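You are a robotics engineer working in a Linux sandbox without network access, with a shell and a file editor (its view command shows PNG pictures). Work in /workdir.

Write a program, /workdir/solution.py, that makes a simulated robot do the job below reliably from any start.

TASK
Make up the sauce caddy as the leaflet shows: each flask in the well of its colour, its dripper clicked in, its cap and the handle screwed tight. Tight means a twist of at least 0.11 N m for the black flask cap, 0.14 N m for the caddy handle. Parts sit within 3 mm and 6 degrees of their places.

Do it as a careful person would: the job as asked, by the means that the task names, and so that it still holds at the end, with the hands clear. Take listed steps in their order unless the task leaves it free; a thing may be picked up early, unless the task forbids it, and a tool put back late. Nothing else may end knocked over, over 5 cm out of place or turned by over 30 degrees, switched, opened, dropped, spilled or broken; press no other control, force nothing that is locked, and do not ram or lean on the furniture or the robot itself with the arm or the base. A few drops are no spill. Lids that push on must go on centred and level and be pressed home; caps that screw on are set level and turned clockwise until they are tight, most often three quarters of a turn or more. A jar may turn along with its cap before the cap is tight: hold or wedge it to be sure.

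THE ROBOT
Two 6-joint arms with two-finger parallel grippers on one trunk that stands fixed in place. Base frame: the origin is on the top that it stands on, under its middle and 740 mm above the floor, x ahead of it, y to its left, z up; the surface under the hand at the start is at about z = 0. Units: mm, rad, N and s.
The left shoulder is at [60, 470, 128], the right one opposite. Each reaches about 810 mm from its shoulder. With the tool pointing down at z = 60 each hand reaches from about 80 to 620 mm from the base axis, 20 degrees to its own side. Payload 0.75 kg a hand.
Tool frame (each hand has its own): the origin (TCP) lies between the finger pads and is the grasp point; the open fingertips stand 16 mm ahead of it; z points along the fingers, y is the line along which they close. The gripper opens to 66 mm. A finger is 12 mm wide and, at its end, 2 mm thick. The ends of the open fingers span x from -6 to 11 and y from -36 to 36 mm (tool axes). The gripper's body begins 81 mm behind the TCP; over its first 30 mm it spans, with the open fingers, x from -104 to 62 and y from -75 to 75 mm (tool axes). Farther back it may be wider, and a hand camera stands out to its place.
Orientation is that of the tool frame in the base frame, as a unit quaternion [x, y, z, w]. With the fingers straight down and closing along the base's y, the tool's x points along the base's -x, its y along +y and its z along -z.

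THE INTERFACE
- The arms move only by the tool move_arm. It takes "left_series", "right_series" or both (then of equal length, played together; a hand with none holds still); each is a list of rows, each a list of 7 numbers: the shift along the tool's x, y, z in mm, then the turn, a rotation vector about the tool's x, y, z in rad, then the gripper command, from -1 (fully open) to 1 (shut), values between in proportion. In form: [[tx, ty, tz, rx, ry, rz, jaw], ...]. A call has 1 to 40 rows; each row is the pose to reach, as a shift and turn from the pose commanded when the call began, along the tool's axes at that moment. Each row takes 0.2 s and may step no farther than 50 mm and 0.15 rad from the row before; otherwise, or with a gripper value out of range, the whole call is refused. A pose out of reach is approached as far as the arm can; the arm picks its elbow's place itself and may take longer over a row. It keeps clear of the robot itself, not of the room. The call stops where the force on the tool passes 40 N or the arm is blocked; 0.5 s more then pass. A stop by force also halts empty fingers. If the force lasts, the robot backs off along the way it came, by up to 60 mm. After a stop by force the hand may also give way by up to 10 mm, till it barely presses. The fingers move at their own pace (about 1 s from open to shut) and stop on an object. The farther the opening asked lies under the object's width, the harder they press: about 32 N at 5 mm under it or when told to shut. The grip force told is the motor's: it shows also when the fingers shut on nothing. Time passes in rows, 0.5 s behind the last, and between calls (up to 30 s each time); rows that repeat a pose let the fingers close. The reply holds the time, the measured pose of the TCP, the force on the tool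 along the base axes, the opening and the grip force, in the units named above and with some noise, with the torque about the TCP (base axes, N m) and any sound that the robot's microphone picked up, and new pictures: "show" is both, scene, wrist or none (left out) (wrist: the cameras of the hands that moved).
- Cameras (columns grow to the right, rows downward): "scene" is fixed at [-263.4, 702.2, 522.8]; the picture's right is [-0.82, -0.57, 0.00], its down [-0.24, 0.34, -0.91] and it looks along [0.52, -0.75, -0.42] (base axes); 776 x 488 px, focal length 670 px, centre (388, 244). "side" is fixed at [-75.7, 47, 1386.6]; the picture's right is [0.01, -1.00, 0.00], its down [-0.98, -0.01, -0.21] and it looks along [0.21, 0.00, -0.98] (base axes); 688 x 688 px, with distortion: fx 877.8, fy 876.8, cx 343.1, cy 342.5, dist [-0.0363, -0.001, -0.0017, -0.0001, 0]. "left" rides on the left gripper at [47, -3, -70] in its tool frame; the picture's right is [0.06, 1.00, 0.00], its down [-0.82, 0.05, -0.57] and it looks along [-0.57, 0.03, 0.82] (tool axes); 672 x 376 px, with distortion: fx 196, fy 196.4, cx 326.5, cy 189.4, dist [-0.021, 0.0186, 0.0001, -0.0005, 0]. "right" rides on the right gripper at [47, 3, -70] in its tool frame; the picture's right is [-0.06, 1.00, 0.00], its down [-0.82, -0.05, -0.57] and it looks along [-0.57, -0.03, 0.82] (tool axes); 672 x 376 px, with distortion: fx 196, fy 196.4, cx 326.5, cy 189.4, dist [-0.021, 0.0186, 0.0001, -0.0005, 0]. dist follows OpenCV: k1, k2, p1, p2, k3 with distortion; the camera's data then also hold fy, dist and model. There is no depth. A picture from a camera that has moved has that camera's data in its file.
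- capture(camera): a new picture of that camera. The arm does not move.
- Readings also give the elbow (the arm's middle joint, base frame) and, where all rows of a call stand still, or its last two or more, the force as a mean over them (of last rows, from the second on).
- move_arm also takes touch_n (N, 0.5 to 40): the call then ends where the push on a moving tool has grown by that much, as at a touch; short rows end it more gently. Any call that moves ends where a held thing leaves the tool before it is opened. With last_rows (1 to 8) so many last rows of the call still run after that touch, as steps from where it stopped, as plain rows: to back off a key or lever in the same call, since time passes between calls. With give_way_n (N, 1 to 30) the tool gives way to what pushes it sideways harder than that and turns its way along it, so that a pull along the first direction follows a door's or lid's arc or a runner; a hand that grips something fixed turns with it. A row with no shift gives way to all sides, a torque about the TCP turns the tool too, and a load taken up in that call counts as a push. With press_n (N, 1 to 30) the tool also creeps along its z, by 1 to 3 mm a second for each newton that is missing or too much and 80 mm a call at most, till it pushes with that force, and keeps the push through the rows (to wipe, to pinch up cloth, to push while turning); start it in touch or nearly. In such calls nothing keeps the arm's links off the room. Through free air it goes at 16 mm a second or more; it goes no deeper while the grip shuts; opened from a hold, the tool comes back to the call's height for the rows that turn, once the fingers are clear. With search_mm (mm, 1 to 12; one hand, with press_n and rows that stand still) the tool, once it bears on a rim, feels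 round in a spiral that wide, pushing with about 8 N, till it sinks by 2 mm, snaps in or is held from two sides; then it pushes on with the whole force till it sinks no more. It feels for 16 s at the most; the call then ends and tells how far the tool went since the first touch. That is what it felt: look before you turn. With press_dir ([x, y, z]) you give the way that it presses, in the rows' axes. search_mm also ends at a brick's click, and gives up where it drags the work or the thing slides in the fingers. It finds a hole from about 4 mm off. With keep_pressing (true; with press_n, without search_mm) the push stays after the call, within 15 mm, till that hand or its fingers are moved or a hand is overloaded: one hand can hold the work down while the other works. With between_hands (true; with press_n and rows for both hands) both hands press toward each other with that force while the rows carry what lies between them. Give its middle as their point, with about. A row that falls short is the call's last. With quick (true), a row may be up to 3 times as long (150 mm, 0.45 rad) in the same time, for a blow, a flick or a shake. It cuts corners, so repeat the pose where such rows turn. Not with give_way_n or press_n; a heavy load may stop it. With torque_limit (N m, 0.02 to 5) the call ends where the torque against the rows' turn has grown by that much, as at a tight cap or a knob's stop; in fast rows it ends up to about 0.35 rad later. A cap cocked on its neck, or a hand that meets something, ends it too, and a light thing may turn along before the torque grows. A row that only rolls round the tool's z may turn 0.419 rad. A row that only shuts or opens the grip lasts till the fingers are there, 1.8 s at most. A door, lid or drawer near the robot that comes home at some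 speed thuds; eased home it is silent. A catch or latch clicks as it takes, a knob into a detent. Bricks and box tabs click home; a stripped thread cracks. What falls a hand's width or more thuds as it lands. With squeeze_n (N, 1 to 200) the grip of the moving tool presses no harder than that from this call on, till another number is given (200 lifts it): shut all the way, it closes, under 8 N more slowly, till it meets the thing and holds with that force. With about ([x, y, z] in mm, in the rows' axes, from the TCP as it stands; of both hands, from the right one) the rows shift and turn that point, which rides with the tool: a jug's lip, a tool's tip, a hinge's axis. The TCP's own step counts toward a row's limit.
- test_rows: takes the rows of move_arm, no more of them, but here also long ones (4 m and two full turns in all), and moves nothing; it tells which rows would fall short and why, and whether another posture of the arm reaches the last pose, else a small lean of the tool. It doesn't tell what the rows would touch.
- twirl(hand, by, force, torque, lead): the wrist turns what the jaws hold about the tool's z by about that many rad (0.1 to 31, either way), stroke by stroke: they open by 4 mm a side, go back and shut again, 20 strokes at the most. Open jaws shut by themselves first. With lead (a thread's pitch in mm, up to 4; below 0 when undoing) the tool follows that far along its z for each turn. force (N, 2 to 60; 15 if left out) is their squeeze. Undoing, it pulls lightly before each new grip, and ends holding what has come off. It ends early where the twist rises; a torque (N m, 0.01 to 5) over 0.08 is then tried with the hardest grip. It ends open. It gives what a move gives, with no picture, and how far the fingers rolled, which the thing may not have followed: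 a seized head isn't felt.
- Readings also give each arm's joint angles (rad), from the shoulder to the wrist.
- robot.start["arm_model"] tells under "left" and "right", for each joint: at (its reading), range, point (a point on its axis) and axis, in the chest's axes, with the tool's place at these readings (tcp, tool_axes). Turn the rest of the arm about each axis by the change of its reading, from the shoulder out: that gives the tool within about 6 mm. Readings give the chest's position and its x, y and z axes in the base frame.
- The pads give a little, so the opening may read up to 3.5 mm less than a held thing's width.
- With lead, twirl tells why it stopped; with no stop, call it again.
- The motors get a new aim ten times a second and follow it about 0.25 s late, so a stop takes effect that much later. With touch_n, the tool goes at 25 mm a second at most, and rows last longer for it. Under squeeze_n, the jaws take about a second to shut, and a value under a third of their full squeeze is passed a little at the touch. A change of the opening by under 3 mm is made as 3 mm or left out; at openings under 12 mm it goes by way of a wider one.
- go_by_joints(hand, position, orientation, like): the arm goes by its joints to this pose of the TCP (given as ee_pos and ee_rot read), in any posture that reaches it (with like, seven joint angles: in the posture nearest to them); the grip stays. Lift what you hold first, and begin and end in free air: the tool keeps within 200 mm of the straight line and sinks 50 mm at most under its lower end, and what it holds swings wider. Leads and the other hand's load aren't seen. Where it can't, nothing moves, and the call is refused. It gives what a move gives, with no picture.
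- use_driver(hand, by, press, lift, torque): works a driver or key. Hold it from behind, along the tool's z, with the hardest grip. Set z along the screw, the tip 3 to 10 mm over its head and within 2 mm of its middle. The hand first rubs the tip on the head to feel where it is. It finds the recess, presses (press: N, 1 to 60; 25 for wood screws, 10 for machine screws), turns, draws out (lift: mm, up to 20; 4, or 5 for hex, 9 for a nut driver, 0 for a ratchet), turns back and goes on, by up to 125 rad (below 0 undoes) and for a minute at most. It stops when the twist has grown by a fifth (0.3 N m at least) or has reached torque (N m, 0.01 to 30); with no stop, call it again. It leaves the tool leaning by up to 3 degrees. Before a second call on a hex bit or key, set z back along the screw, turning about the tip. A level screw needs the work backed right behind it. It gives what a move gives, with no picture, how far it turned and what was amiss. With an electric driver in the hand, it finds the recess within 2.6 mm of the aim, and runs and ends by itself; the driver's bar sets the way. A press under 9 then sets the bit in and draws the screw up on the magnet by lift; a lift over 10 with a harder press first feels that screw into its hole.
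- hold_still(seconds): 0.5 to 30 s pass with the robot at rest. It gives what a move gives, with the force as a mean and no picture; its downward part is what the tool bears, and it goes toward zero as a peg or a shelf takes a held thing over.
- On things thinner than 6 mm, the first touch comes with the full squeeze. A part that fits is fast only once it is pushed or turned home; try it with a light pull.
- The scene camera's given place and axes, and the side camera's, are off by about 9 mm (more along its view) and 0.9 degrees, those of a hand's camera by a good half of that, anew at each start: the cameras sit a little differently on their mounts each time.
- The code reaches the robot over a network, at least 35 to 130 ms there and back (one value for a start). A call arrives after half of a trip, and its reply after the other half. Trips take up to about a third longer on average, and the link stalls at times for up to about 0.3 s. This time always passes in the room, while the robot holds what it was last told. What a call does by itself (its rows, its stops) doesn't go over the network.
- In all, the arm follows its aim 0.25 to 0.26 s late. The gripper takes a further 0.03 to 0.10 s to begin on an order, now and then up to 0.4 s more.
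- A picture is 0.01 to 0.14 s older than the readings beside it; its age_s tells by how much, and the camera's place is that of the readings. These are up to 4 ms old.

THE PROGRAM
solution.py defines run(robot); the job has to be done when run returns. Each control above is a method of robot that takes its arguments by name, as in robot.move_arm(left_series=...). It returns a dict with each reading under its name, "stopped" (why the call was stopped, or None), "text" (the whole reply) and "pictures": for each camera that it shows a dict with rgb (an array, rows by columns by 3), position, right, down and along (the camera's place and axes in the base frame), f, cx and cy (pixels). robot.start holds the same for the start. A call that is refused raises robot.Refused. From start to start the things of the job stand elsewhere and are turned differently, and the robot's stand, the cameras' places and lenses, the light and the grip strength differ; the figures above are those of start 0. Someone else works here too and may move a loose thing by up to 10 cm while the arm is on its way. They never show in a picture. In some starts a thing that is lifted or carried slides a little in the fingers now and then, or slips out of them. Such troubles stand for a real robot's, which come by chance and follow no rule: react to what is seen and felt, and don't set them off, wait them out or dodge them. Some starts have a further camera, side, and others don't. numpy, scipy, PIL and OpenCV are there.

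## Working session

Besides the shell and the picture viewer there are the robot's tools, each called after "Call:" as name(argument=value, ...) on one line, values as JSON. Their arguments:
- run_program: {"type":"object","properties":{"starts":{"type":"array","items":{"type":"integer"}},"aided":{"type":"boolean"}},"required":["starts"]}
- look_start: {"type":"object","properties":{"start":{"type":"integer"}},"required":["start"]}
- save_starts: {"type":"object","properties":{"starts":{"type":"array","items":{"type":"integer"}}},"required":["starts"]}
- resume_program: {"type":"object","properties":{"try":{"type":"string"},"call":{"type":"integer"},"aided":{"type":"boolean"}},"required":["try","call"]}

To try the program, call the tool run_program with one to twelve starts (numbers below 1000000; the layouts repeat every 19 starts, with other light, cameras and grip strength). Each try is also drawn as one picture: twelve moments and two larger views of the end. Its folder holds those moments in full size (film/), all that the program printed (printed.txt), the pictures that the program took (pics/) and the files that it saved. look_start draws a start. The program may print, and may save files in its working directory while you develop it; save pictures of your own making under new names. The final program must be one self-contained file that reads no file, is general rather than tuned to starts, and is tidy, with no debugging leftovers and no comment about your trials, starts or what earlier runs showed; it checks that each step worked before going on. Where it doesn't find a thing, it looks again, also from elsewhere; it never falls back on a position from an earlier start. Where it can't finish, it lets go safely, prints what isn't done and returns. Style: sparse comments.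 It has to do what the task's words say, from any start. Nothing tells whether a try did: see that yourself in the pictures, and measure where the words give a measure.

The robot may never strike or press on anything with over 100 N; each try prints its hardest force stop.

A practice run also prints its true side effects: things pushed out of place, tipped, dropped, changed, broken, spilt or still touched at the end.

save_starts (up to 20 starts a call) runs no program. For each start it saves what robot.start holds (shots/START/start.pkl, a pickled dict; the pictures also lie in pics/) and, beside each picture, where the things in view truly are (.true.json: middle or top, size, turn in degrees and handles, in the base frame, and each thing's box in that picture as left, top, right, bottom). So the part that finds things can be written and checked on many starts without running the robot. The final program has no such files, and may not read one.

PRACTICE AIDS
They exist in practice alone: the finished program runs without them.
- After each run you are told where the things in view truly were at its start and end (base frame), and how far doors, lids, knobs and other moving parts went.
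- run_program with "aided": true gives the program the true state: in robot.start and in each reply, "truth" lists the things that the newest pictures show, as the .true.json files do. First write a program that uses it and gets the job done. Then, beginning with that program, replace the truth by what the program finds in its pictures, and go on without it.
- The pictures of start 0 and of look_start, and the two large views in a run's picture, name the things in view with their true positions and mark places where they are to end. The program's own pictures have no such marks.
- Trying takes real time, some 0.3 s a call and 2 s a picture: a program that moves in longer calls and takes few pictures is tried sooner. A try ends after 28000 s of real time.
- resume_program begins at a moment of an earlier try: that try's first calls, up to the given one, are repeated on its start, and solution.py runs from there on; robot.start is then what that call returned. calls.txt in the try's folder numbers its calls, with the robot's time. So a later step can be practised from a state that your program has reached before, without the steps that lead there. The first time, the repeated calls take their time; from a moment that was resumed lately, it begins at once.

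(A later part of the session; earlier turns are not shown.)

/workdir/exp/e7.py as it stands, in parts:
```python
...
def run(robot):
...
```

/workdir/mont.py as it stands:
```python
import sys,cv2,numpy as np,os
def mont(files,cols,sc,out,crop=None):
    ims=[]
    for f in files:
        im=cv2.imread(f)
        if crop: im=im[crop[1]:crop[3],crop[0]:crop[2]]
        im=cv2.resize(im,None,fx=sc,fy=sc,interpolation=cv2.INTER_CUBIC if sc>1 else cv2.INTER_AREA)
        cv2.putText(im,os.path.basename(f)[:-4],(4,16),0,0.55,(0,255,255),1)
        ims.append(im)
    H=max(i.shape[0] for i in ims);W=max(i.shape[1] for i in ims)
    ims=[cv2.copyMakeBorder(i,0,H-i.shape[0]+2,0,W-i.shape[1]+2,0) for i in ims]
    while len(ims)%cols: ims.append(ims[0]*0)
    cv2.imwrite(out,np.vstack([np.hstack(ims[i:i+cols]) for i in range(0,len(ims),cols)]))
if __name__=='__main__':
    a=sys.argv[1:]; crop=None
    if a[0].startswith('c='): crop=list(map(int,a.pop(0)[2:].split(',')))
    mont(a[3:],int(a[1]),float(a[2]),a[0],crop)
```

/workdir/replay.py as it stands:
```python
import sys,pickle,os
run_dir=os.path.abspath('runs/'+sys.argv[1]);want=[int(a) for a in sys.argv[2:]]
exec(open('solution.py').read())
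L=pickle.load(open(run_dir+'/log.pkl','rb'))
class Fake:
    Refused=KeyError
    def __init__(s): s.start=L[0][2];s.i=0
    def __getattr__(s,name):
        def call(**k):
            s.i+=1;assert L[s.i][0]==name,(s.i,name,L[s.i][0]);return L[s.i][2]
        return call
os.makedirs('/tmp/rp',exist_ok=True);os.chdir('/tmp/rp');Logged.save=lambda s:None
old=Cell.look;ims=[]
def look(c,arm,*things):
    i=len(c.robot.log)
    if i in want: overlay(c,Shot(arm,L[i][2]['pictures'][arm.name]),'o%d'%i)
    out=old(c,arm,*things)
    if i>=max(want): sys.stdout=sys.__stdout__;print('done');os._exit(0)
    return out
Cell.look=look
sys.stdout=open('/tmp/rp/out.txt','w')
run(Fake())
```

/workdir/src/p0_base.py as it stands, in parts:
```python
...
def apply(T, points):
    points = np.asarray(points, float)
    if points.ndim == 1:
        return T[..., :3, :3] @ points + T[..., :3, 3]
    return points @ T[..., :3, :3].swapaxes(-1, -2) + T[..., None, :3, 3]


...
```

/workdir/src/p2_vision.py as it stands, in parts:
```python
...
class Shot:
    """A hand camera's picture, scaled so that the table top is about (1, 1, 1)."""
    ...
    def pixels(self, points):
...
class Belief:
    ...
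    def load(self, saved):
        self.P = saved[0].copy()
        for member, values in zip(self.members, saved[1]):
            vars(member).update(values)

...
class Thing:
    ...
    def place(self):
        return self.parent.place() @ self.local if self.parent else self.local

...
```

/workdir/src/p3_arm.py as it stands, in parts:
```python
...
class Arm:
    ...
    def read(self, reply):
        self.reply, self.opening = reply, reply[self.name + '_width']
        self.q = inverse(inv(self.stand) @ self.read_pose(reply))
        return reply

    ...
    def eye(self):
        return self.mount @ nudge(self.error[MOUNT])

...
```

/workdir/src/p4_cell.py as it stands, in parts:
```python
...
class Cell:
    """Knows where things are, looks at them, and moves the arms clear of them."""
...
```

Call:
run_program(starts=[0], aided=true)

```text
start 0: the program ran to its end; ended at 307 s after 269 calls; force stops 0; side effects: dripper is still touched; picture: runs/018_start0/film.png
truly, at the start (base frame, mm): sauce caddy middle [281.0, 52.0, 20.0], turned -85.0 degrees; red sauce flask middle [242.0, 180.0, 62.0], turned 144.0 degrees; yellow sauce flask middle [357.0, 323.0, 62.0], turned -52.0 degrees; green sauce flask middle [122.0, 262.0, 62.0], turned -52.0 degrees; brown sauce flask middle [172.0, 355.0, 62.0], turned -129.0 degrees; white dripper middle [295.0, -119.0, 34.0], turned -92.0 degrees; black flask cap middle [139.0, -217.0, 16.0], turned 78.0 degrees; white dripper middle [294.0, -161.0, 34.0], turned -92.0 degrees; black flask cap middle [470.0, -184.0, 16.0], turned 75.0 degrees; white dripper middle [293.0, -203.0, 34.0], turned -92.0 degrees; black flask cap middle [382.0, -308.0, 16.0], turned 177.0 degrees;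 white dripper middle [292.0, -245.0, 34.0], turned -92.0 degrees; black flask cap middle [218.0, -293.0, 16.0], turned -160.0 degrees; caddy handle middle [140.0, -72.0, 10.0], turned 1.0 degrees; dripper holder middle [293.0, -203.0, 15.0], turned -92.0 degrees; leaflet middle [598.0, 141.0, 133.0], turned -86.0 degrees
truly, at the end (base frame, mm): sauce caddy middle [282.0, 51.0, 20.0], turned -86.0 degrees; red sauce flask middle [316.0, 90.0, 70.0], turned 94.0 degrees; yellow sauce flask middle [322.0, 17.0, 70.0], turned 4.0 degrees; green sauce flask middle [243.0, 85.0, 70.0], turned -86.0 degrees; brown sauce flask middle [248.0, 11.0, 70.0], turned 4.0 degrees; white dripper middle [316.0, 90.0, 136.0], turned -70.0 degrees; black flask cap middle [139.0, -217.0, 16.0], turned 78.0 degrees; white dripper middle [326.0, 13.0, 148.0], turned -89.0 degrees; black flask cap middle [470.0, -184.0, 16.0], turned 75.0 degrees; white dripper middle [295.0, -205.0, 34.0], turned -92.0 degrees; black flask cap middle [382.0, -308.0, 16.0], turned 177.0 degrees; white dripper middle [294.0, -247.0, 34.0], turned -92.0 degrees; black flask cap middle [218.0, -293.0, 16.0], turned -160.0 degrees; caddy handle middle [140.0, -72.0, 10.0], turned 1.0 degrees; dripper holder middle [295.0, -205.0, 15.0], turned -93.0 degrees; leaflet middle [598.0, 141.0, 133.0], turned -86.0 degrees
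1 -0. ]
mate dripper 5 [-0.44 -0.28  3.53] [ 3.26 -2.73  1.25] [-1.0, 0.5, 6.5]
     213 0.69 caddy n71 1.00 su1 [-0.1  0.3 -0.1] | brown  n87 0.47 su0 [ 0.  -0.1  0.1] | yellow n176 0.67 su1 [ 0.4 -0.1  0.2]
     213 0.73 drippe n15 0.73 su0 [ 0.1 -0.  -0. ]
mate dripper 6 [-0.07  1.01  3.73] [ 0.97 -2.44  1.01] [1.3, -2.4, 10.1]
     221 0.70 caddy n76 1.00 su0 [ 0.  -0.  -0.1] | brown  n103 0.50 su1 [-0.1 -0.   0.2] | yellow n222 0.69 su1 [-0.2  0.2  0.1]
     221 0.93 drippe n15 0.93 su0 [ 0. -0.  0.]
mate dripper 7 [ 0.34 -1.32  4.31] [ 2.53 -2.42  1.07] [0.5, -0.9, 8.4]
     229 0.73 caddy n79 0.97 su0 [ 0.1  0.1 -0. ] | brown  n113 0.64 su3 [ 0.3 -0.2  0. ] | yellow n223 0.70 su0 [-0.1 -0.   0.1]
     229 0.87 drippe n15 0.87 su0 [ 0.  0. -0.]
mate dripper 8 [1.09 0.64 4.38] [ 3.43 -1.99  1.11] [1.8, -1.6, 10.1]
     237 0.74 caddy n78 0.99 su1 [-0.3  0.2 -0.1] | brown  n114 0.62 su1 [ 0.2 -0.1  0.1] | yellow n222 0.71 su0 [-0.1  0.   0.2]
     237 0.93 drippe n15 0.93 su0 [ 0. -0.  0.]
mate dripper 9 [-1.02 -0.31  4.14] [ 1.23 -1.72  0.88] [0.2, -1.3, 10.0]
     245 0.73 caddy n75 1.00 su1 [ 0.3 -0.2 -0. ] | brown  n110 0.62 su1 [ 0.2 -0.1  0.1] | yellow n222 0.70 su1 [-0.   0.   0.2]
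     245 0.87 drippe n15 0.87 su0 [-0.  -0.1  0.1]
mate dripper 10 [ 0.32 -1.5   3.97] [ 2.46 -3.62  0.83] [0.4, -2.8, 9.6]
     250 0.75 caddy n76 1.00 su0 [-0.  -0.2 -0.1] | brown  n118 0.65 su1 [ 0.1 -0.1  0. ] | yellow n222 0.72 su0 [-0.  -0.   0.1]
     250 0.93 drippe n15 0.93 su0 [ 0.   0.1 -0. ]
mate dripper 11 [0.28 1.89 3.07] [1.62 1.18 0.84] [-0.7, 0.9, 6.9]
     255 0.76 caddy n84 0.99 su1 [ 0.1 -0.1 -0. ] | brown  n132 0.64 su1 [ 0.2 -0.1  0.1] | yellow n227 0.74 su1 [-0.  -0.1  0.1]
     255 0.87 drippe n15 0.87 su0 [ 0. -0. -0.]
mate dripper 12 [-2.17 -1.55  4.28] [-1.81 -3.62  0.59] [0.3, -1.4, 9.8]
     263 0.75 caddy n91 0.97 su0 [-0.1  0.1  0. ] | brown  n117 0.66 su0 [-0.1  0.   0.1] | yellow n231 0.72 su0 [0.2 0.  0.1]
     263 0.87 drippe n15 0.87 su0 [ 0.  0. -0.]
mate dripper 13 [1.32 0.03 3.89] [ 4.15 -3.    0.86] [1.6, -1.2, 9.9]
Traceback (most recent call last):
  File "solution.py", line 1138, in run
    goal=c.mate(arm,d,f,seat);print('SNAP',c.press(arm,d.local[:3,3],(6,12,18,24,30),'snap'));c.release(arm,d,f,seat);f.loosen(level(.5,.02));print(c.look(arm,d),tr(r,'white'))
  File "solution.py", line 1020, in mate
    raise Trouble('the %s does not go into its place' % thing.name)
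<run_path>.Trouble: the dripper does not go into its place
```

```bash
cd /workdir && grep -v "^     " runs/018_start0/printed.txt | cut -c1-130 | head -32; grep -n "" runs/018_start0/printed.txt | sed -n '/SNAP/,$p' | head -28 | cut -c1-210; python - <<'E'
import pickle
L=pickle.load(open('runs/018_start0/log.pkl','rb'))
for i in range(150,200):
    n,k,o=L[i]
    if n=='capture': print(i,[(t['name'][:6],t['centre'],t.get('tilt')) for t in o['truth'] if 'white' in t['name'] or 'yellow' in t['name']])
E
```

```text
mate red flask 0 [-1.33  1.55  2.5 ] [ 1.05 -0.34 -4.53] [0.2, 1.7, 1.1]
down 9.191603076210907
[] [-36.63  37.13   8.52]
mate yellow flask 0 [0.86 0.92 3.08] [-0.36  0.09 -7.5 ] [0.5, -0.9, 0.2]
down 8.526402353383043
[] [37.55 37.11  8.41]
mate green flask 0 [0.06 0.39 2.77] [-0.16  0.82 -7.01] [1.1, -1.6, 0.1]
down 8.912671562272514
[] [-36.7  -36.28   8.52]
mate brown flask 0 [-0.28 -1.19  4.5 ] [-0.56  0.3  -5.87] [0.4, -1.1, 0.0]
down 9.419506672595412
[] [ 37.44 -37.33   8.12]
CHECKPOINT flasks call 128 t 175.2 58.3
red left 20.0
mate dripper 0 [-0.45  0.09  2.49] [-0.37 -0.43 -5.67] [0.2, -0.4, 2.8]
press 6 [-0.26  0.79 -1.29] [0.3, -1.8, 7.7] False None
press 12 [-0.46  1.15 -1.58] [1.8, -2.8, 13.2] False None
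press 18 [-0.91  1.85 -2.48] [1.1, -1.1, 16.4] True None
SNAP True
[] [([316.0, 91.0, 136.0], 0, -70.0), ([294.0, -161.0, 34.0], 0, -92.0), ([293.0, -203.0, 34.0], 0, -92.0), ([292.0, -245.0, 34.0]
yellow left 30.0
mate dripper 0 [-0.84  0.33  2.45] [-0.44 -2.08  1.14] [-0.7, 0.2, 5.7]
mate dripper 1 [ 0.13 -0.22  3.89] [ 2.41 -3.94  0.92] [0.7, -0.9, 9.7]
mate dripper 2 [-0.29 -1.24  3.22] [ 0.51 -3.75  1.17] [-1.4, 0.3, 8.6]
mate dripper 3 [ 2.89 -0.24  6.27] [ 2.13 -1.55  1.27] [0.8, -0.7, 10.6]
mate dripper 4 [-0.48 -0.29  2.96] [-0.67 -3.9   0.93] [-0.5, -2.2, 9.5]
mate dripper 5 [-0.44 -0.28  3.53] [ 3.26 -2.73  1.25] [-1.0, 0.5, 6.5]
mate dripper 6 [-0.07  1.01  3.73] [ 0.97 -2.44  1.01] [1.3, -2.4, 10.1]
mate dripper 7 [ 0.34 -1.32  4.31] [ 2.53 -2.42  1.07] [0.5, -0.9, 8.4]
mate dripper 8 [1.09 0.64 4.38] [ 3.43 -1.99  1.11] [1.8, -1.6, 10.1]
mate dripper 9 [-1.02 -0.31  4.14] [ 1.23 -1.72  0.88] [0.2, -1.3, 10.0]
mate dripper 10 [ 0.32 -1.5   3.97] [ 2.46 -3.62  0.83] [0.4, -2.8, 9.6]
75:SNAP True
76:     155 0.78 caddy n202 0.83 su2 [ 0.3 -0.4  0. ] | red fl n136 0.82 su0 [-0.  -0.2  0. ] | yellow n85 0.84 su0 [ 0.1 -0.   0.1] | green  n86 0.73 su2 [0.1 0.3 0.1] | brown  n167 0.69 su0 [ 0.  -0.1  0.1] |
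77:[] [([316.0, 91.0, 136.0], 0, -70.0), ([294.0, -161.0, 34.0], 0, -92.0), ([293.0, -203.0, 34.0], 0, -92.0), ([292.0, -245.0, 34.0], 0, -92.0)]
78:yellow left 30.0
79:     158 0.92 holder n218 0.90 su1 [ 0.3 -0.4  0.3] | drippe n25 0.96 su1 [-0.3  0.3 -0.1] | drippe n38 0.97 su1 [-0.3  0.1  0.1]
80:     160 0.80 holder n243 0.79 su3 [ 0.2 -0.1 -0.5] | drippe n12 0.92 su1 [0.1 0.  0.3] | drippe n37 0.78 su3 [-0.3  0.1 -0.2]
81:     163 1.00 drippe n17 1.00 su12 [1.5 0.8 1.8]
82:     165 0.73 drippe n15 0.73 su1 [0.1 0.  0.2]
83:     167 0.66 caddy n73 1.00 su0 [-0.5 -0.1 -0.2] | brown  n81 0.38 su1 [ 0.2 -0.1 -0.2] | yellow n208 0.65 su1 [-0.1  0.3  0.5]
84:     167 0.87 drippe n15 0.87 su0 [ 0.  -0.   0.1]
85:     169 0.71 caddy n85 0.98 su1 [ 0.   0.2 -0. ] | brown  n104 0.46 su1 [ 0.1 -0.1  0.1] | yellow n224 0.72 su2 [ 0.1 -0.   0.3]
86:     169 1.00 drippe n15 1.00 su0 [ 0.   0.1 -0. ]
87:mate dripper 0 [-0.84  0.33  2.45] [-0.44 -2.08  1.14] [-0.7, 0.2, 5.7]
88:     177 0.70 caddy n82 0.99 su0 [-0.  -0.1 -0.1] | brown  n102 0.48 su1 [ 0.1 -0.1  0.1] | yellow n227 0.70 su1 [-0.   0.1  0.3]
89:     177 0.93 drippe n15 0.93 su0 [ 0.   0.1 -0. ]
90:mate dripper 1 [ 0.13 -0.22  3.89] [ 2.41 -3.94  0.92] [0.7, -0.9, 9.7]
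91:     183 0.74 caddy n79 0.99 su1 [ 0.2  0.3 -0. ] | brown  n111 0.59 su3 [ 0.2 -0.2  0.1] | yellow n226 0.72 su1 [-0.2  0.2  0.2]
92:     183 0.73 drippe n15 0.73 su0 [ 0.1  0.  -0. ]
93:mate dripper 2 [-0.29 -1.24  3.22] [ 0.51 -3.75  1.17] [-1.4, 0.3, 8.6]
94:     191 0.72 caddy n76 1.00 su1 [ 0.1 -0.2 -0.1] | brown  n111 0.59 su5 [ 0.4 -0.2  0. ] | yellow n223 0.69 su1 [-0.1  0.1  0.1]
95:     191 0.73 drippe n15 0.73 su0 [ 0.  0. -0.]
96:mate dripper 3 [ 2.89 -0.24  6.27] [ 2.13 -1.55  1.27] [0.8, -0.7, 10.6]
97:     199 0.75 caddy n83 1.00 su1 [-0.1  0.2 -0.1] | brown  n122 0.63 su3 [ 0.4 -0.2  0.1] | yellow n224 0.72 su1 [-0.   0.2  0.1]
98:     199 0.87 drippe n15 0.87 su0 [ 0. -0.  0.]
99:mate dripper 4 [-0.48 -0.29  2.96] [-0.67 -3.9   0.93] [-0.5, -2.2, 9.5]
100:     205 0.71 caddy n80 1.00 su1 [-0.  -0.4 -0.1] | brown  n106 0.56 su0 [-0.  -0.1  0.1] | yellow n226 0.68 su1 [0.1 0.2 0.2]
101:     205 0.87 drippe n15 0.87 su0 [ 0.   0.1 -0. ]
102:mate dripper 5 [-0.44 -0.28  3.53] [ 3.26 -2.73  1.25] [-1.0, 0.5, 6.5]
155 [('yellow', [321.0, 17.0, 70.0], 0), ('white ', [316.0, 91.0, 136.0], 0), ('white ', [294.0, -161.0, 34.0], 0), ('white ', [293.0, -203.0, 34.0], 0), ('white ', [292.0, -245.0, 34.0], 0)]
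158 [('yellow', [321.0, 17.0, 70.0], 0), ('white ', [316.0, 91.0, 136.0], 0), ('white ', [294.0, -161.0, 34.0], 0), ('white ', [293.0, -203.0, 34.0], 0), ('white ', [292.0, -245.0, 34.0], 0)]
160 [('yellow', [321.0, 17.0, 70.0], 0), ('white ', [316.0, 91.0, 136.0], 0), ('white ', [294.0, -161.0, 34.0], 0), ('white ', [293.0, -203.0, 34.0], 0), ('white ', [292.0, -245.0, 34.0], 0)]
163 [('yellow', [321.0, 17.0, 70.0], 0), ('white ', [316.0, 91.0, 136.0], 0), ('white ', [298.0, -164.0, 34.0], 1), ('white ', [295.0, -205.0, 34.0], 0), ('white ', [294.0, -247.0, 34.0], 0)]
165 [('yellow', [321.0, 17.0, 70.0], 0), ('white ', [316.0, 91.0, 136.0], 0), ('white ', [298.0, -163.0, 61.0], 1), ('white ', [295.0, -205.0, 34.0], 0), ('white ', [294.0, -247.0, 34.0], 0)]
167 [('yellow', [321.0, 17.0, 70.0], 0), ('white ', [316.0, 91.0, 136.0], 0), ('white ', [321.0, 12.0, 158.0], 1), ('white ', [295.0, -205.0, 34.0], 0), ('white ', [294.0, -247.0, 34.0], 0)]
169 [('yellow', [321.0, 17.0, 70.0], 0), ('white ', [316.0, 91.0, 136.0], 0), ('white ', [323.0, 15.0, 149.0], 1), ('white ', [295.0, -205.0, 34.0], 0), ('white ', [294.0, -247.0, 34.0], 0)]
177 [('yellow', [321.0, 17.0, 70.0], 0), ('white ', [316.0, 91.0, 136.0], 0), ('white ', [322.0, 12.0, 147.0], 1), ('white ', [295.0, -205.0, 34.0], 0), ('white ', [294.0, -247.0, 34.0], 0)]
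183 [('yellow', [321.0, 17.0, 70.0], 0), ('white ', [316.0, 91.0, 136.0], 0), ('white ', [325.0, 13.0, 145.0], 2), ('white ', [295.0, -205.0, 34.0], 0), ('white ', [294.0, -247.0, 34.0], 0)]
191 [('yellow', [321.0, 17.0, 70.0], 0), ('white ', [316.0, 91.0, 136.0], 0), ('white ', [323.0, 12.0, 147.0], 2), ('white ', [295.0, -205.0, 34.0], 0), ('white ', [294.0, -247.0, 34.0], 0)]
199 [('yellow', [321.0, 17.0, 70.0], 0), ('white ', [316.0, 90.0, 136.0], 0), ('white ', [325.0, 16.0, 147.0], 2), ('white ', [295.0, -205.0, 34.0], 0), ('white ', [294.0, -247.0, 34.0], 0)]
```

```bash
cd /workdir && python replay.py 018_start0 160 163 165 169 && python mont.py c=780,250,1180,750 v/a.png 4 0.9 /tmp/rp/o160.png /tmp/rp/o163.png /tmp/rp/o165.png /tmp/rp/o169.png
```

```text
(no output)
```

View /workdir/v/a.png

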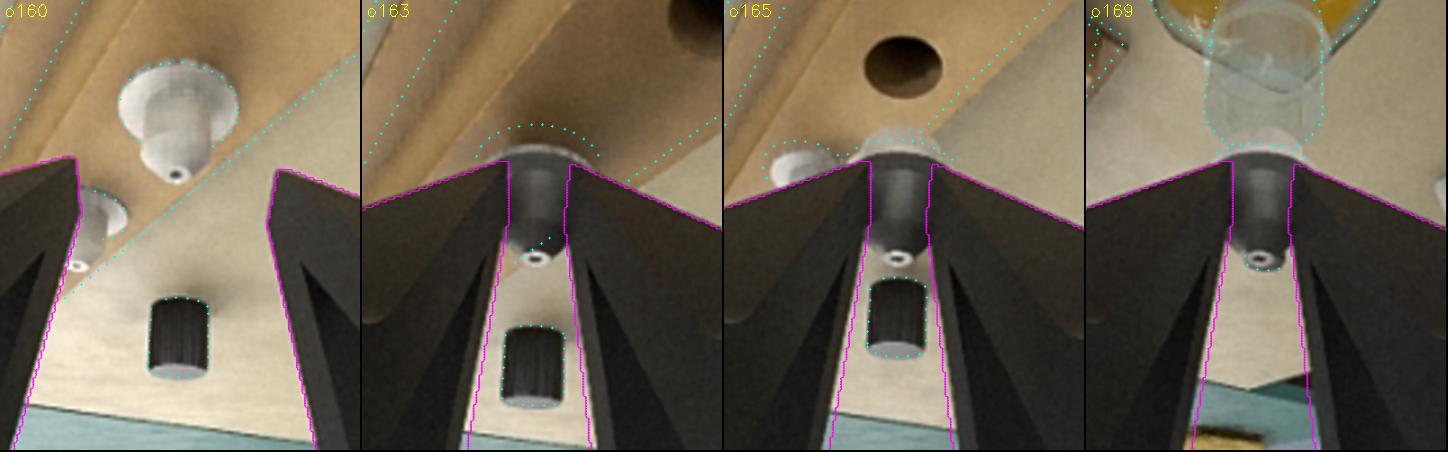

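```bash
cd /workdir && cat > t_drip.py <<'E'
import sys,pickle,os
sys.argv=['','018_start0']
src=open('replay.py').read()
src=src[:src.index("old=Cell.look")]
exec(src)
old=Cell.look;out=[]
def circle(s,T,r,z):
    a=np.linspace(0,6.283,60);return s.pixels(apply(T,np.c_[r*np.cos(a),r*np.sin(a),0*a+z]))
def look(c,arm,*things):
    i=len(c.robot.log);res=old(c,arm,*things)
    if i in (131,133,136,138,155,158,160):
        s=Shot(arm,L[i][2]['pictures'][arm.name]);d=things[0];T=inv(arm.place()@arm.eye())@d.place()
        u=s.pixels(apply(T,(0,0,4.)));x0,y0=(u-36).astype(int);im=cv2.resize(s.rgb[y0:y0+72,x0:x0+72,::-1],None,fx=5,fy=5,interpolation=cv2.INTER_CUBIC)
        for r,z in ((10.5,0),(2.8,15),(6,-8),(6,11)):
            for p in circle(s,T,r,z)[::2 if r>3 else 6]: cv2.circle(im,tuple(np.round((p-(x0,y0))*5+2).astype(int)),1,(255,255,0),-1)
        cv2.putText(im,str(i),(3,14),0,.5,(0,255,255));out.append(im)
    if i>=160:
        out.append(0*out[0]);cv2.imwrite('/workdir/v/a.png',np.vstack([np.hstack(out[:4]),np.hstack(out[4:8])]));os._exit(0)
    return res
Cell.look=look
sys.stdout=open('/tmp/rp/out.txt','w')
run(Fake())
E
python t_drip.py; grep "drippe" runs/018_start0/printed.txt | head -8 | cut -c1-150
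```

```text
     131 0.78 holder n312 0.75 su4 [ 1.9 -0.4 -0.1] | drippe n20 1.00 su0 [-0.   0.1 -0.1] | drippe n15 0.87 su0 [0.  0.2 0.1] | drippe n11 1.00 su0 [
     133 0.91 holder n322 0.89 su2 [ 0.4 -0.1  0.2] | drippe n26 0.96 su0 [-0.  -0.1 -0.1] | drippe n19 1.00 su0 [ 0. -0.  0.] | drippe n16 1.00 su0 [
     136 1.00 drippe n22 1.00 su1 [-0.2 -0.  -0.7]
     138 0.95 drippe n22 0.95 su1 [-0.1  0.1  0.3]
     140 0.82 drippe n22 0.82 su0 [-0.1  0.   0.2]
     142 0.82 drippe n22 0.82 su0 [-0.1  0.   0.2]
mate dripper 0 [-0.45  0.09  2.49] [-0.37 -0.43 -5.67] [0.2, -0.4, 2.8]
     155 0.78 caddy n202 0.83 su2 [ 0.3 -0.4  0. ] | red fl n136 0.82 su0 [-0.  -0.2  0. ] | yellow n85 0.84 su0 [ 0.1 -0.   0.1] | green  n86 0.73 su
```

View /workdir/v/a.png

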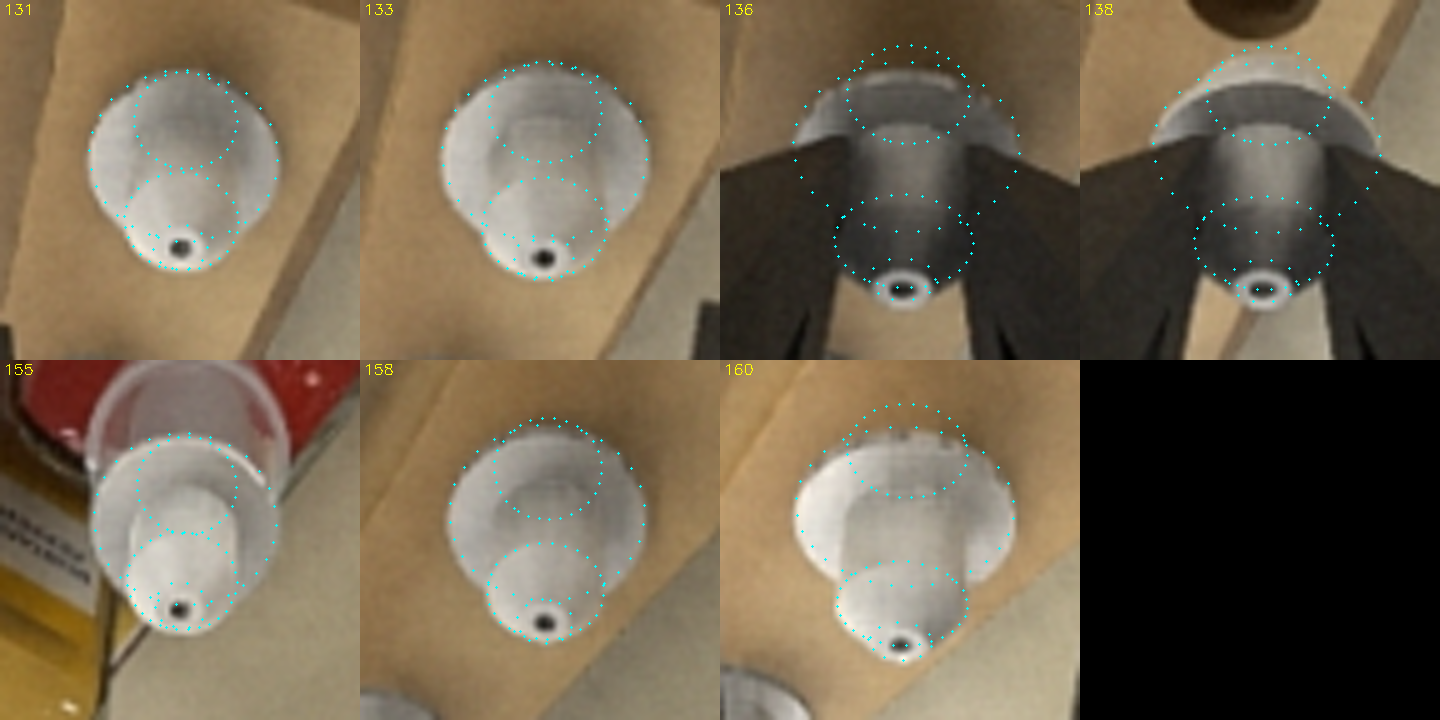

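```bash
cd /workdir && wc -l src/*.py exp/*.py && cat src/p0_base.py src/p1_models.py
```

```text
  140 src/p0_base.py
  107 src/p1_models.py
  266 src/p2_vision.py
  163 src/p3_arm.py
  193 src/p4_cell.py
  176 src/p6_hands.py
   76 exp/dev.py
   13 exp/e1.py
    6 exp/e2.py
   40 exp/e3.py
   33 exp/e4.py
   18 exp/e5.py
   40 exp/e6.py
   27 exp/e7.py
 1298 total
"""Makes up the sauce caddy: flasks, drippers, caps and handle, in the leaflet's order.

The hand cameras track edge models of the parts. One Kalman filter holds the places of the
parts together with the errors of both arms, so every look also calibrates the arm.
"""
import copy

import cv2
import numpy as np
from numpy.linalg import inv, norm
from scipy import ndimage
from scipy.spatial.transform import Rotation

X, Y, Z = np.eye(3)


class Trouble(Exception):
    """A step did not work; it may be tried again."""


# ---------------------------------------------------------------- geometry

def rot(vector):
    return Rotation.from_rotvec(vector).as_matrix()


def rotvec(R):
    return Rotation.from_matrix(R).as_rotvec()


def spin(axis, angle):
    angle = np.asarray(angle, float)
    i, j = (axis + 1) % 3, (axis + 2) % 3
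    R = np.zeros(angle.shape + (3, 3))
    R[..., axis, axis] = 1
    R[..., i, i] = R[..., j, j] = np.cos(angle)
    R[..., j, i], R[..., i, j] = np.sin(angle), -np.sin(angle)
    return R


def pose(p=(0, 0, 0), R=np.eye(3)):
    p = np.asarray(p, float)
    T = np.zeros(np.broadcast_shapes(p.shape[:-1], R.shape[:-2]) + (4, 4))
    T[..., :3, :3], T[..., :3, 3], T[..., 3, 3] = R, p, 1
    return T


def apply(T, points):
    points = np.asarray(points, float)
    if points.ndim == 1:
        return T[..., :3, :3] @ points + T[..., :3, 3]
    return points @ T[..., :3, :3].swapaxes(-1, -2) + T[..., None, :3, 3]


def nudge(step):
    return pose(step[:3], rot(step[3:]))


def twists(T):
    """Turns a small shift and turn in the frame T into a twist about the base origin."""
    R = T[:3, :3]
    return np.block([[R, np.cross(T[:3, 3], R.T).T], [0 * R, R]])


def unit(v):
    return v / (norm(v, axis=-1, keepdims=True) + 1e-12)


def wrap(angle, period=2 * np.pi):
    return (angle + period / 2) % period - period / 2


def heading(T):
    return np.arctan2(T[1, 0], T[0, 0])


def lean(T):
    return np.arccos(np.clip(T[..., 2, 2], -1, 1))


def downward(yaw, tilt=0.):
    """Tool pointing down with its camera looking toward yaw; tilt swings the fingers that way."""
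    return spin(2, yaw) @ spin(1, np.pi - np.asarray(tilt))


def distance(solids, points):
    """Signed distance to upright rounded blocks, each (x, y, bottom, top, half x, half y, radius)."""
    best = np.full(points.shape[:-1], np.inf)
    for x, y, bottom, top, hx, hy, radius in solids:
        a, b = abs(points[..., 0] - x) - hx + radius, abs(points[..., 1] - y) - hy + radius
        side = np.hypot(np.maximum(a, 0), np.maximum(b, 0)) + np.minimum(np.maximum(a, b), 0) - radius
        end = np.maximum(bottom - points[..., 2], points[..., 2] - top)
        best = np.minimum(best, np.hypot(np.maximum(side, 0), np.maximum(end, 0))
                          + np.minimum(np.maximum(side, end), 0))
    return best


# ---------------------------------------------------------------- arm kinematics, from the shoulder

UPPER, BEND, FORE, HAND = 305.85, 0.19595, 300., 199.8
LEAST_FOLD = 0.25
LOW = np.array([-2.6, -1.7, 0.3, -2.9, 0.2, -2.95])
HIGH = np.array([2.6, 1.15, 2.95, 2.9, 2.12, 2.95])


def forward(q, stretch=(0, 0)):
    """Tool pose, joint axes and a point on each axis."""
    waist = spin(2, q[..., 0])
    elbow = (waist @ spin(1, q[..., 1] + BEND))[..., 2] * (UPPER + stretch[0])
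    fore = waist @ spin(1, q[..., 1] + q[..., 2])
    wrist = elbow + fore[..., 2] * (FORE + stretch[1])
    rolled = fore @ spin(2, q[..., 3])
    R = rolled @ spin(1, q[..., 4]) @ spin(2, q[..., 5])
    axes = [waist[..., 2], waist[..., 1], waist[..., 1], fore[..., 2], rolled[..., 1], R[..., 2]]
    points = [0 * elbow, 0 * elbow, elbow, wrist, wrist, wrist]
    return pose(wrist + R[..., 2] * HAND, R), np.stack(axes, -2), np.stack(points, -2)


def inverse(T, stretch=(0, 0), least_fold=0.):
    upper, fore = UPPER + stretch[0], FORE + stretch[1]
    x, y, z = np.moveaxis(T[..., :3, 3] - T[..., :3, 2] * HAND, -1, 0)
    out = np.hypot(x, y)
    fold = np.arccos(np.clip((out ** 2 + z ** 2 - upper ** 2 - fore ** 2) / (2 * upper * fore), -1, np.cos(least_fold)))
    waist = np.arctan2(y, x)
    shoulder = np.arctan2(out, z) - np.arctan2(fore * np.sin(fold), upper + fore * np.cos(fold)) - BEND
    M = (spin(2, waist) @ spin(1, shoulder + fold + BEND)).swapaxes(-1, -2) @ T[..., :3, :3]
    return np.stack([waist, shoulder, fold + BEND, np.arctan2(M[..., 1, 2], M[..., 0, 2]), lean(M),
                     np.arctan2(M[..., 2, 1], -M[..., 2, 0])], -1)


def gravity(q, load=0.):
    """Torque of the arm's weight at each joint, N m."""
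    T, axes, points = forward(q)
    elbow, wrist = points[..., 2, :], points[..., 3, :]
    masses = [(0.79, 0.7 * elbow, 1), (0.73, 0.37 * elbow + 0.63 * wrist, 2),
              (0.8, apply(T, (-8, 0, -95)), 5), (load, T[..., :3, 3], 5)]
    return sum(9.81e-3 * mass * (np.cross(Z, at[..., None, :] - points) * axes).sum(-1) * (np.arange(6) <= last)
               for mass, at, last in masses)


# ---------------------------------------------------------------- shapes of the parts

# How an edge looks: weights on (outside - inside) of R, G, B; whether it is a thin line; its scatter in px.
DARK, WOOD, HOLE = (.33, .34, .33, 0, .3), (0, .5, .5, 0, .3), (1, 0, 0, 0, .3)
WHITE, GLASS, LINE = (0, 0, -1, 0, .3), (0, 0, -.9, 0, .7), (0, 0, 1, 1, .3)
TINTED, WARM = (0, 0, 1, 0, .7), (-1.2, 0, 1.6, 0, .5)
FINE = 0.5


def segment(a, b, trim=0.):
    a, b = np.array(a, float), np.array(b, float)
    along = unit(b - a)
    return a + np.arange(trim + FINE / 2, norm(b - a) - trim, FINE)[:, None] * along, along


def perimeter(hx, hy, radius):
    """Points round a rounded rectangle, with their outward normals."""
    points, normals = [], []
    for k in range(4):
        a, b = ((hx, hy), (hy, hx))[k % 2]
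        run = np.arange(radius - b + FINE / 2, b - radius, FINE)
        count = int(radius * np.pi / 2 / FINE)
        angle = np.r_[0 * run, (np.arange(count) + .5) * np.pi / 2 / max(count, 1)]
        n = spin(2, angle)[..., 0]
        p = np.c_[0 * angle + a - radius, np.r_[run, np.full(count, b - radius)], 0 * angle] + radius * n
        points.append(p @ spin(2, k * np.pi / 2).T)
        normals.append(n @ spin(2, k * np.pi / 2).T)
    return np.vstack(points), np.vstack(normals)


def strokes(points, along, out, look):
    return np.hstack([np.broadcast_to(part, (len(points), np.shape(part)[-1])) for part in (points, along, out, look)])


def disc(radius, bottom, top):
    return 0, 0, bottom, top, radius, radius, radius


class Model:
    """Solids for hiding and clearance; outlines and flat marks for tracking."""

    def __init__(self, solids, outlines=(), marks=(), lines=()):
        self.solids, self.lines = solids, [np.zeros((0, 14)), *lines]
        self.outlines = [(solid, *perimeter(*solid[4:]), look) for solid, look in outlines]
        self.marks = []
        for place, size, look in marks:
            p, n = perimeter(*size)
            R = place[:3, :3]
            self.marks.append((place, strokes(apply(place, p), np.cross(Z, n) @ R.T, n @ R.T, look)))
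        corners = np.array([(x + s * hx, y + s * hy, z) for x, y, low, high, hx, hy, _ in solids
                            for s, z in ((-1, low), (1, high))] or [(0, 0, 0)])
        self.middle = (corners.min(0) + corners.max(0)) / 2
        self.size = norm(corners.max(0) - self.middle)

    def edges(self, eye):
        """Rows of point, tangent, outward direction and look, as seen from the eye."""
        found = self.lines + [mark for place, mark in self.marks
                              if unit(eye - place[:3, 3]) @ place[:3, 2] > 0.1]
        for (x, y, bottom, top, *_), p, n, look in self.outlines:
            p = p + (x, y, 0)
            facing = ((eye - p) * n).sum(1) > 0
            for z, up in ((bottom, -1), (top, 1)):
                rim = facing != (up * (eye[2] - z) > 0)
                found.append(strokes(p[rim] + z * Z, np.cross(Z, n[rim]), n[rim] + up * Z, look))
            for i in np.flatnonzero(facing != np.roll(facing, 1)):
                corner = (p[i] + p[i - 1]) / 2
                found.append(strokes(*segment(corner + bottom * Z, corner + top * Z), n[i] + n[i - 1], look))
        return np.vstack(found)


def finger_model(opening):
    lines = []
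    for side in (-1, 1):
        y = side * (opening / 2 - 0.13)
        lines += [strokes(*segment((9.38, y + side * 1.415, 16), (17.4, y + side * 16.6, -22), 3), X + Z, DARK),
                  strokes(*segment((-0.56, y, 16), (9.38, y, 16), 1.5), -side * Y, DARK),
                  strokes(*segment((-0.56, y, 16), (-15.14, y + side * 3.5, -30), 3), -side * Y, DARK)]
    return Model([], lines=lines)


WELLS = {'red': (-37, 37), 'yellow': (37, 37), 'green': (-37, -37), 'brown': (37, -37)}
CADDY_TOP, WELL_FLOOR = 40., 8.
FLASK_TOP, CAP_SEAT, HANDLE_SEAT = 124., 109., 30.
SOCKETS = (-84, -42, 0, 42)

CADDY = Model(
    [(0, 0, 0, CADDY_TOP, 74, 74, 0)], [((0, 0, 0, CADDY_TOP, 74, 74, 0), WOOD)],
    [(pose((x, y, CADDY_TOP)), (21.8, 21.8, 0), HOLE) for x, y in WELLS.values()]
    + [(pose((x, np.sign(y) * 66.9, CADDY_TOP + .2)), (15.8, 4.9, 0), LINE) for x, y in WELLS.values()]
    + [(pose((0, 0, CADDY_TOP)), (4.3, 4.3, 4.3), HOLE)])
FLASK = Model(
    [(0, 0, 0, 90, 21, 21, 7), disc(17, 0, 96), disc(10.6, 0, FLASK_TOP)],
    [((0, 0, 2, 89, 20.6, 20.6, 7), TINTED), (disc(10.8, 101, FLASK_TOP), GLASS)],
    [(pose(R=spin(2, k * np.pi / 2)) @ pose((21, 0, 57), spin(1, np.pi / 2)), (13.5, 13, 0), WHITE) for k in range(4)])
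HOLDER = Model(
    [(0, 0, 0, 5, 104.5, 28, 0), (0, 0, 0, 30, 104.5, 17, 0)],
    [((0, 0, 0, 5, 104.5, 28, 0), WARM), ((0, 0, 5, 30, 104.5, 17, 0), WARM)],
    [(pose((84, 0, 30)), (5, 5, 5), HOLE)])
DRIPPER = Model([disc(10.5, 0, 2), disc(6, 0, 12), disc(5, -8, 0)], [(disc(10.5, 0.8, 2), WHITE)])
CAP = Model([disc(14.4, 0, 31), disc(13.4, 0, 32)], [(disc(14.3, 0, 30.8), DARK)])
KNOB = [disc(14.9, 153, 165), disc(13.2, 149, 169.5), disc(10.4, 146, 173)]
HANDLE = Model([disc(4, 0, 10), disc(5, 10, 146), *KNOB],
               [(disc(3.9, 0, 10), TINTED), (disc(4.9, 10, 146), TINTED), *((part, WOOD) for part in KNOB)])
LEAFLET = Model([(0, 60, 0, 298, 210, 60, 0)])
OTHER_HAND = Model([(4, 0, -40, 16, 20, 54, 0), (0, 0, -81, -40, 32, 75, 0), (-21, 0, -260, -70, 83, 75, 0)])
```

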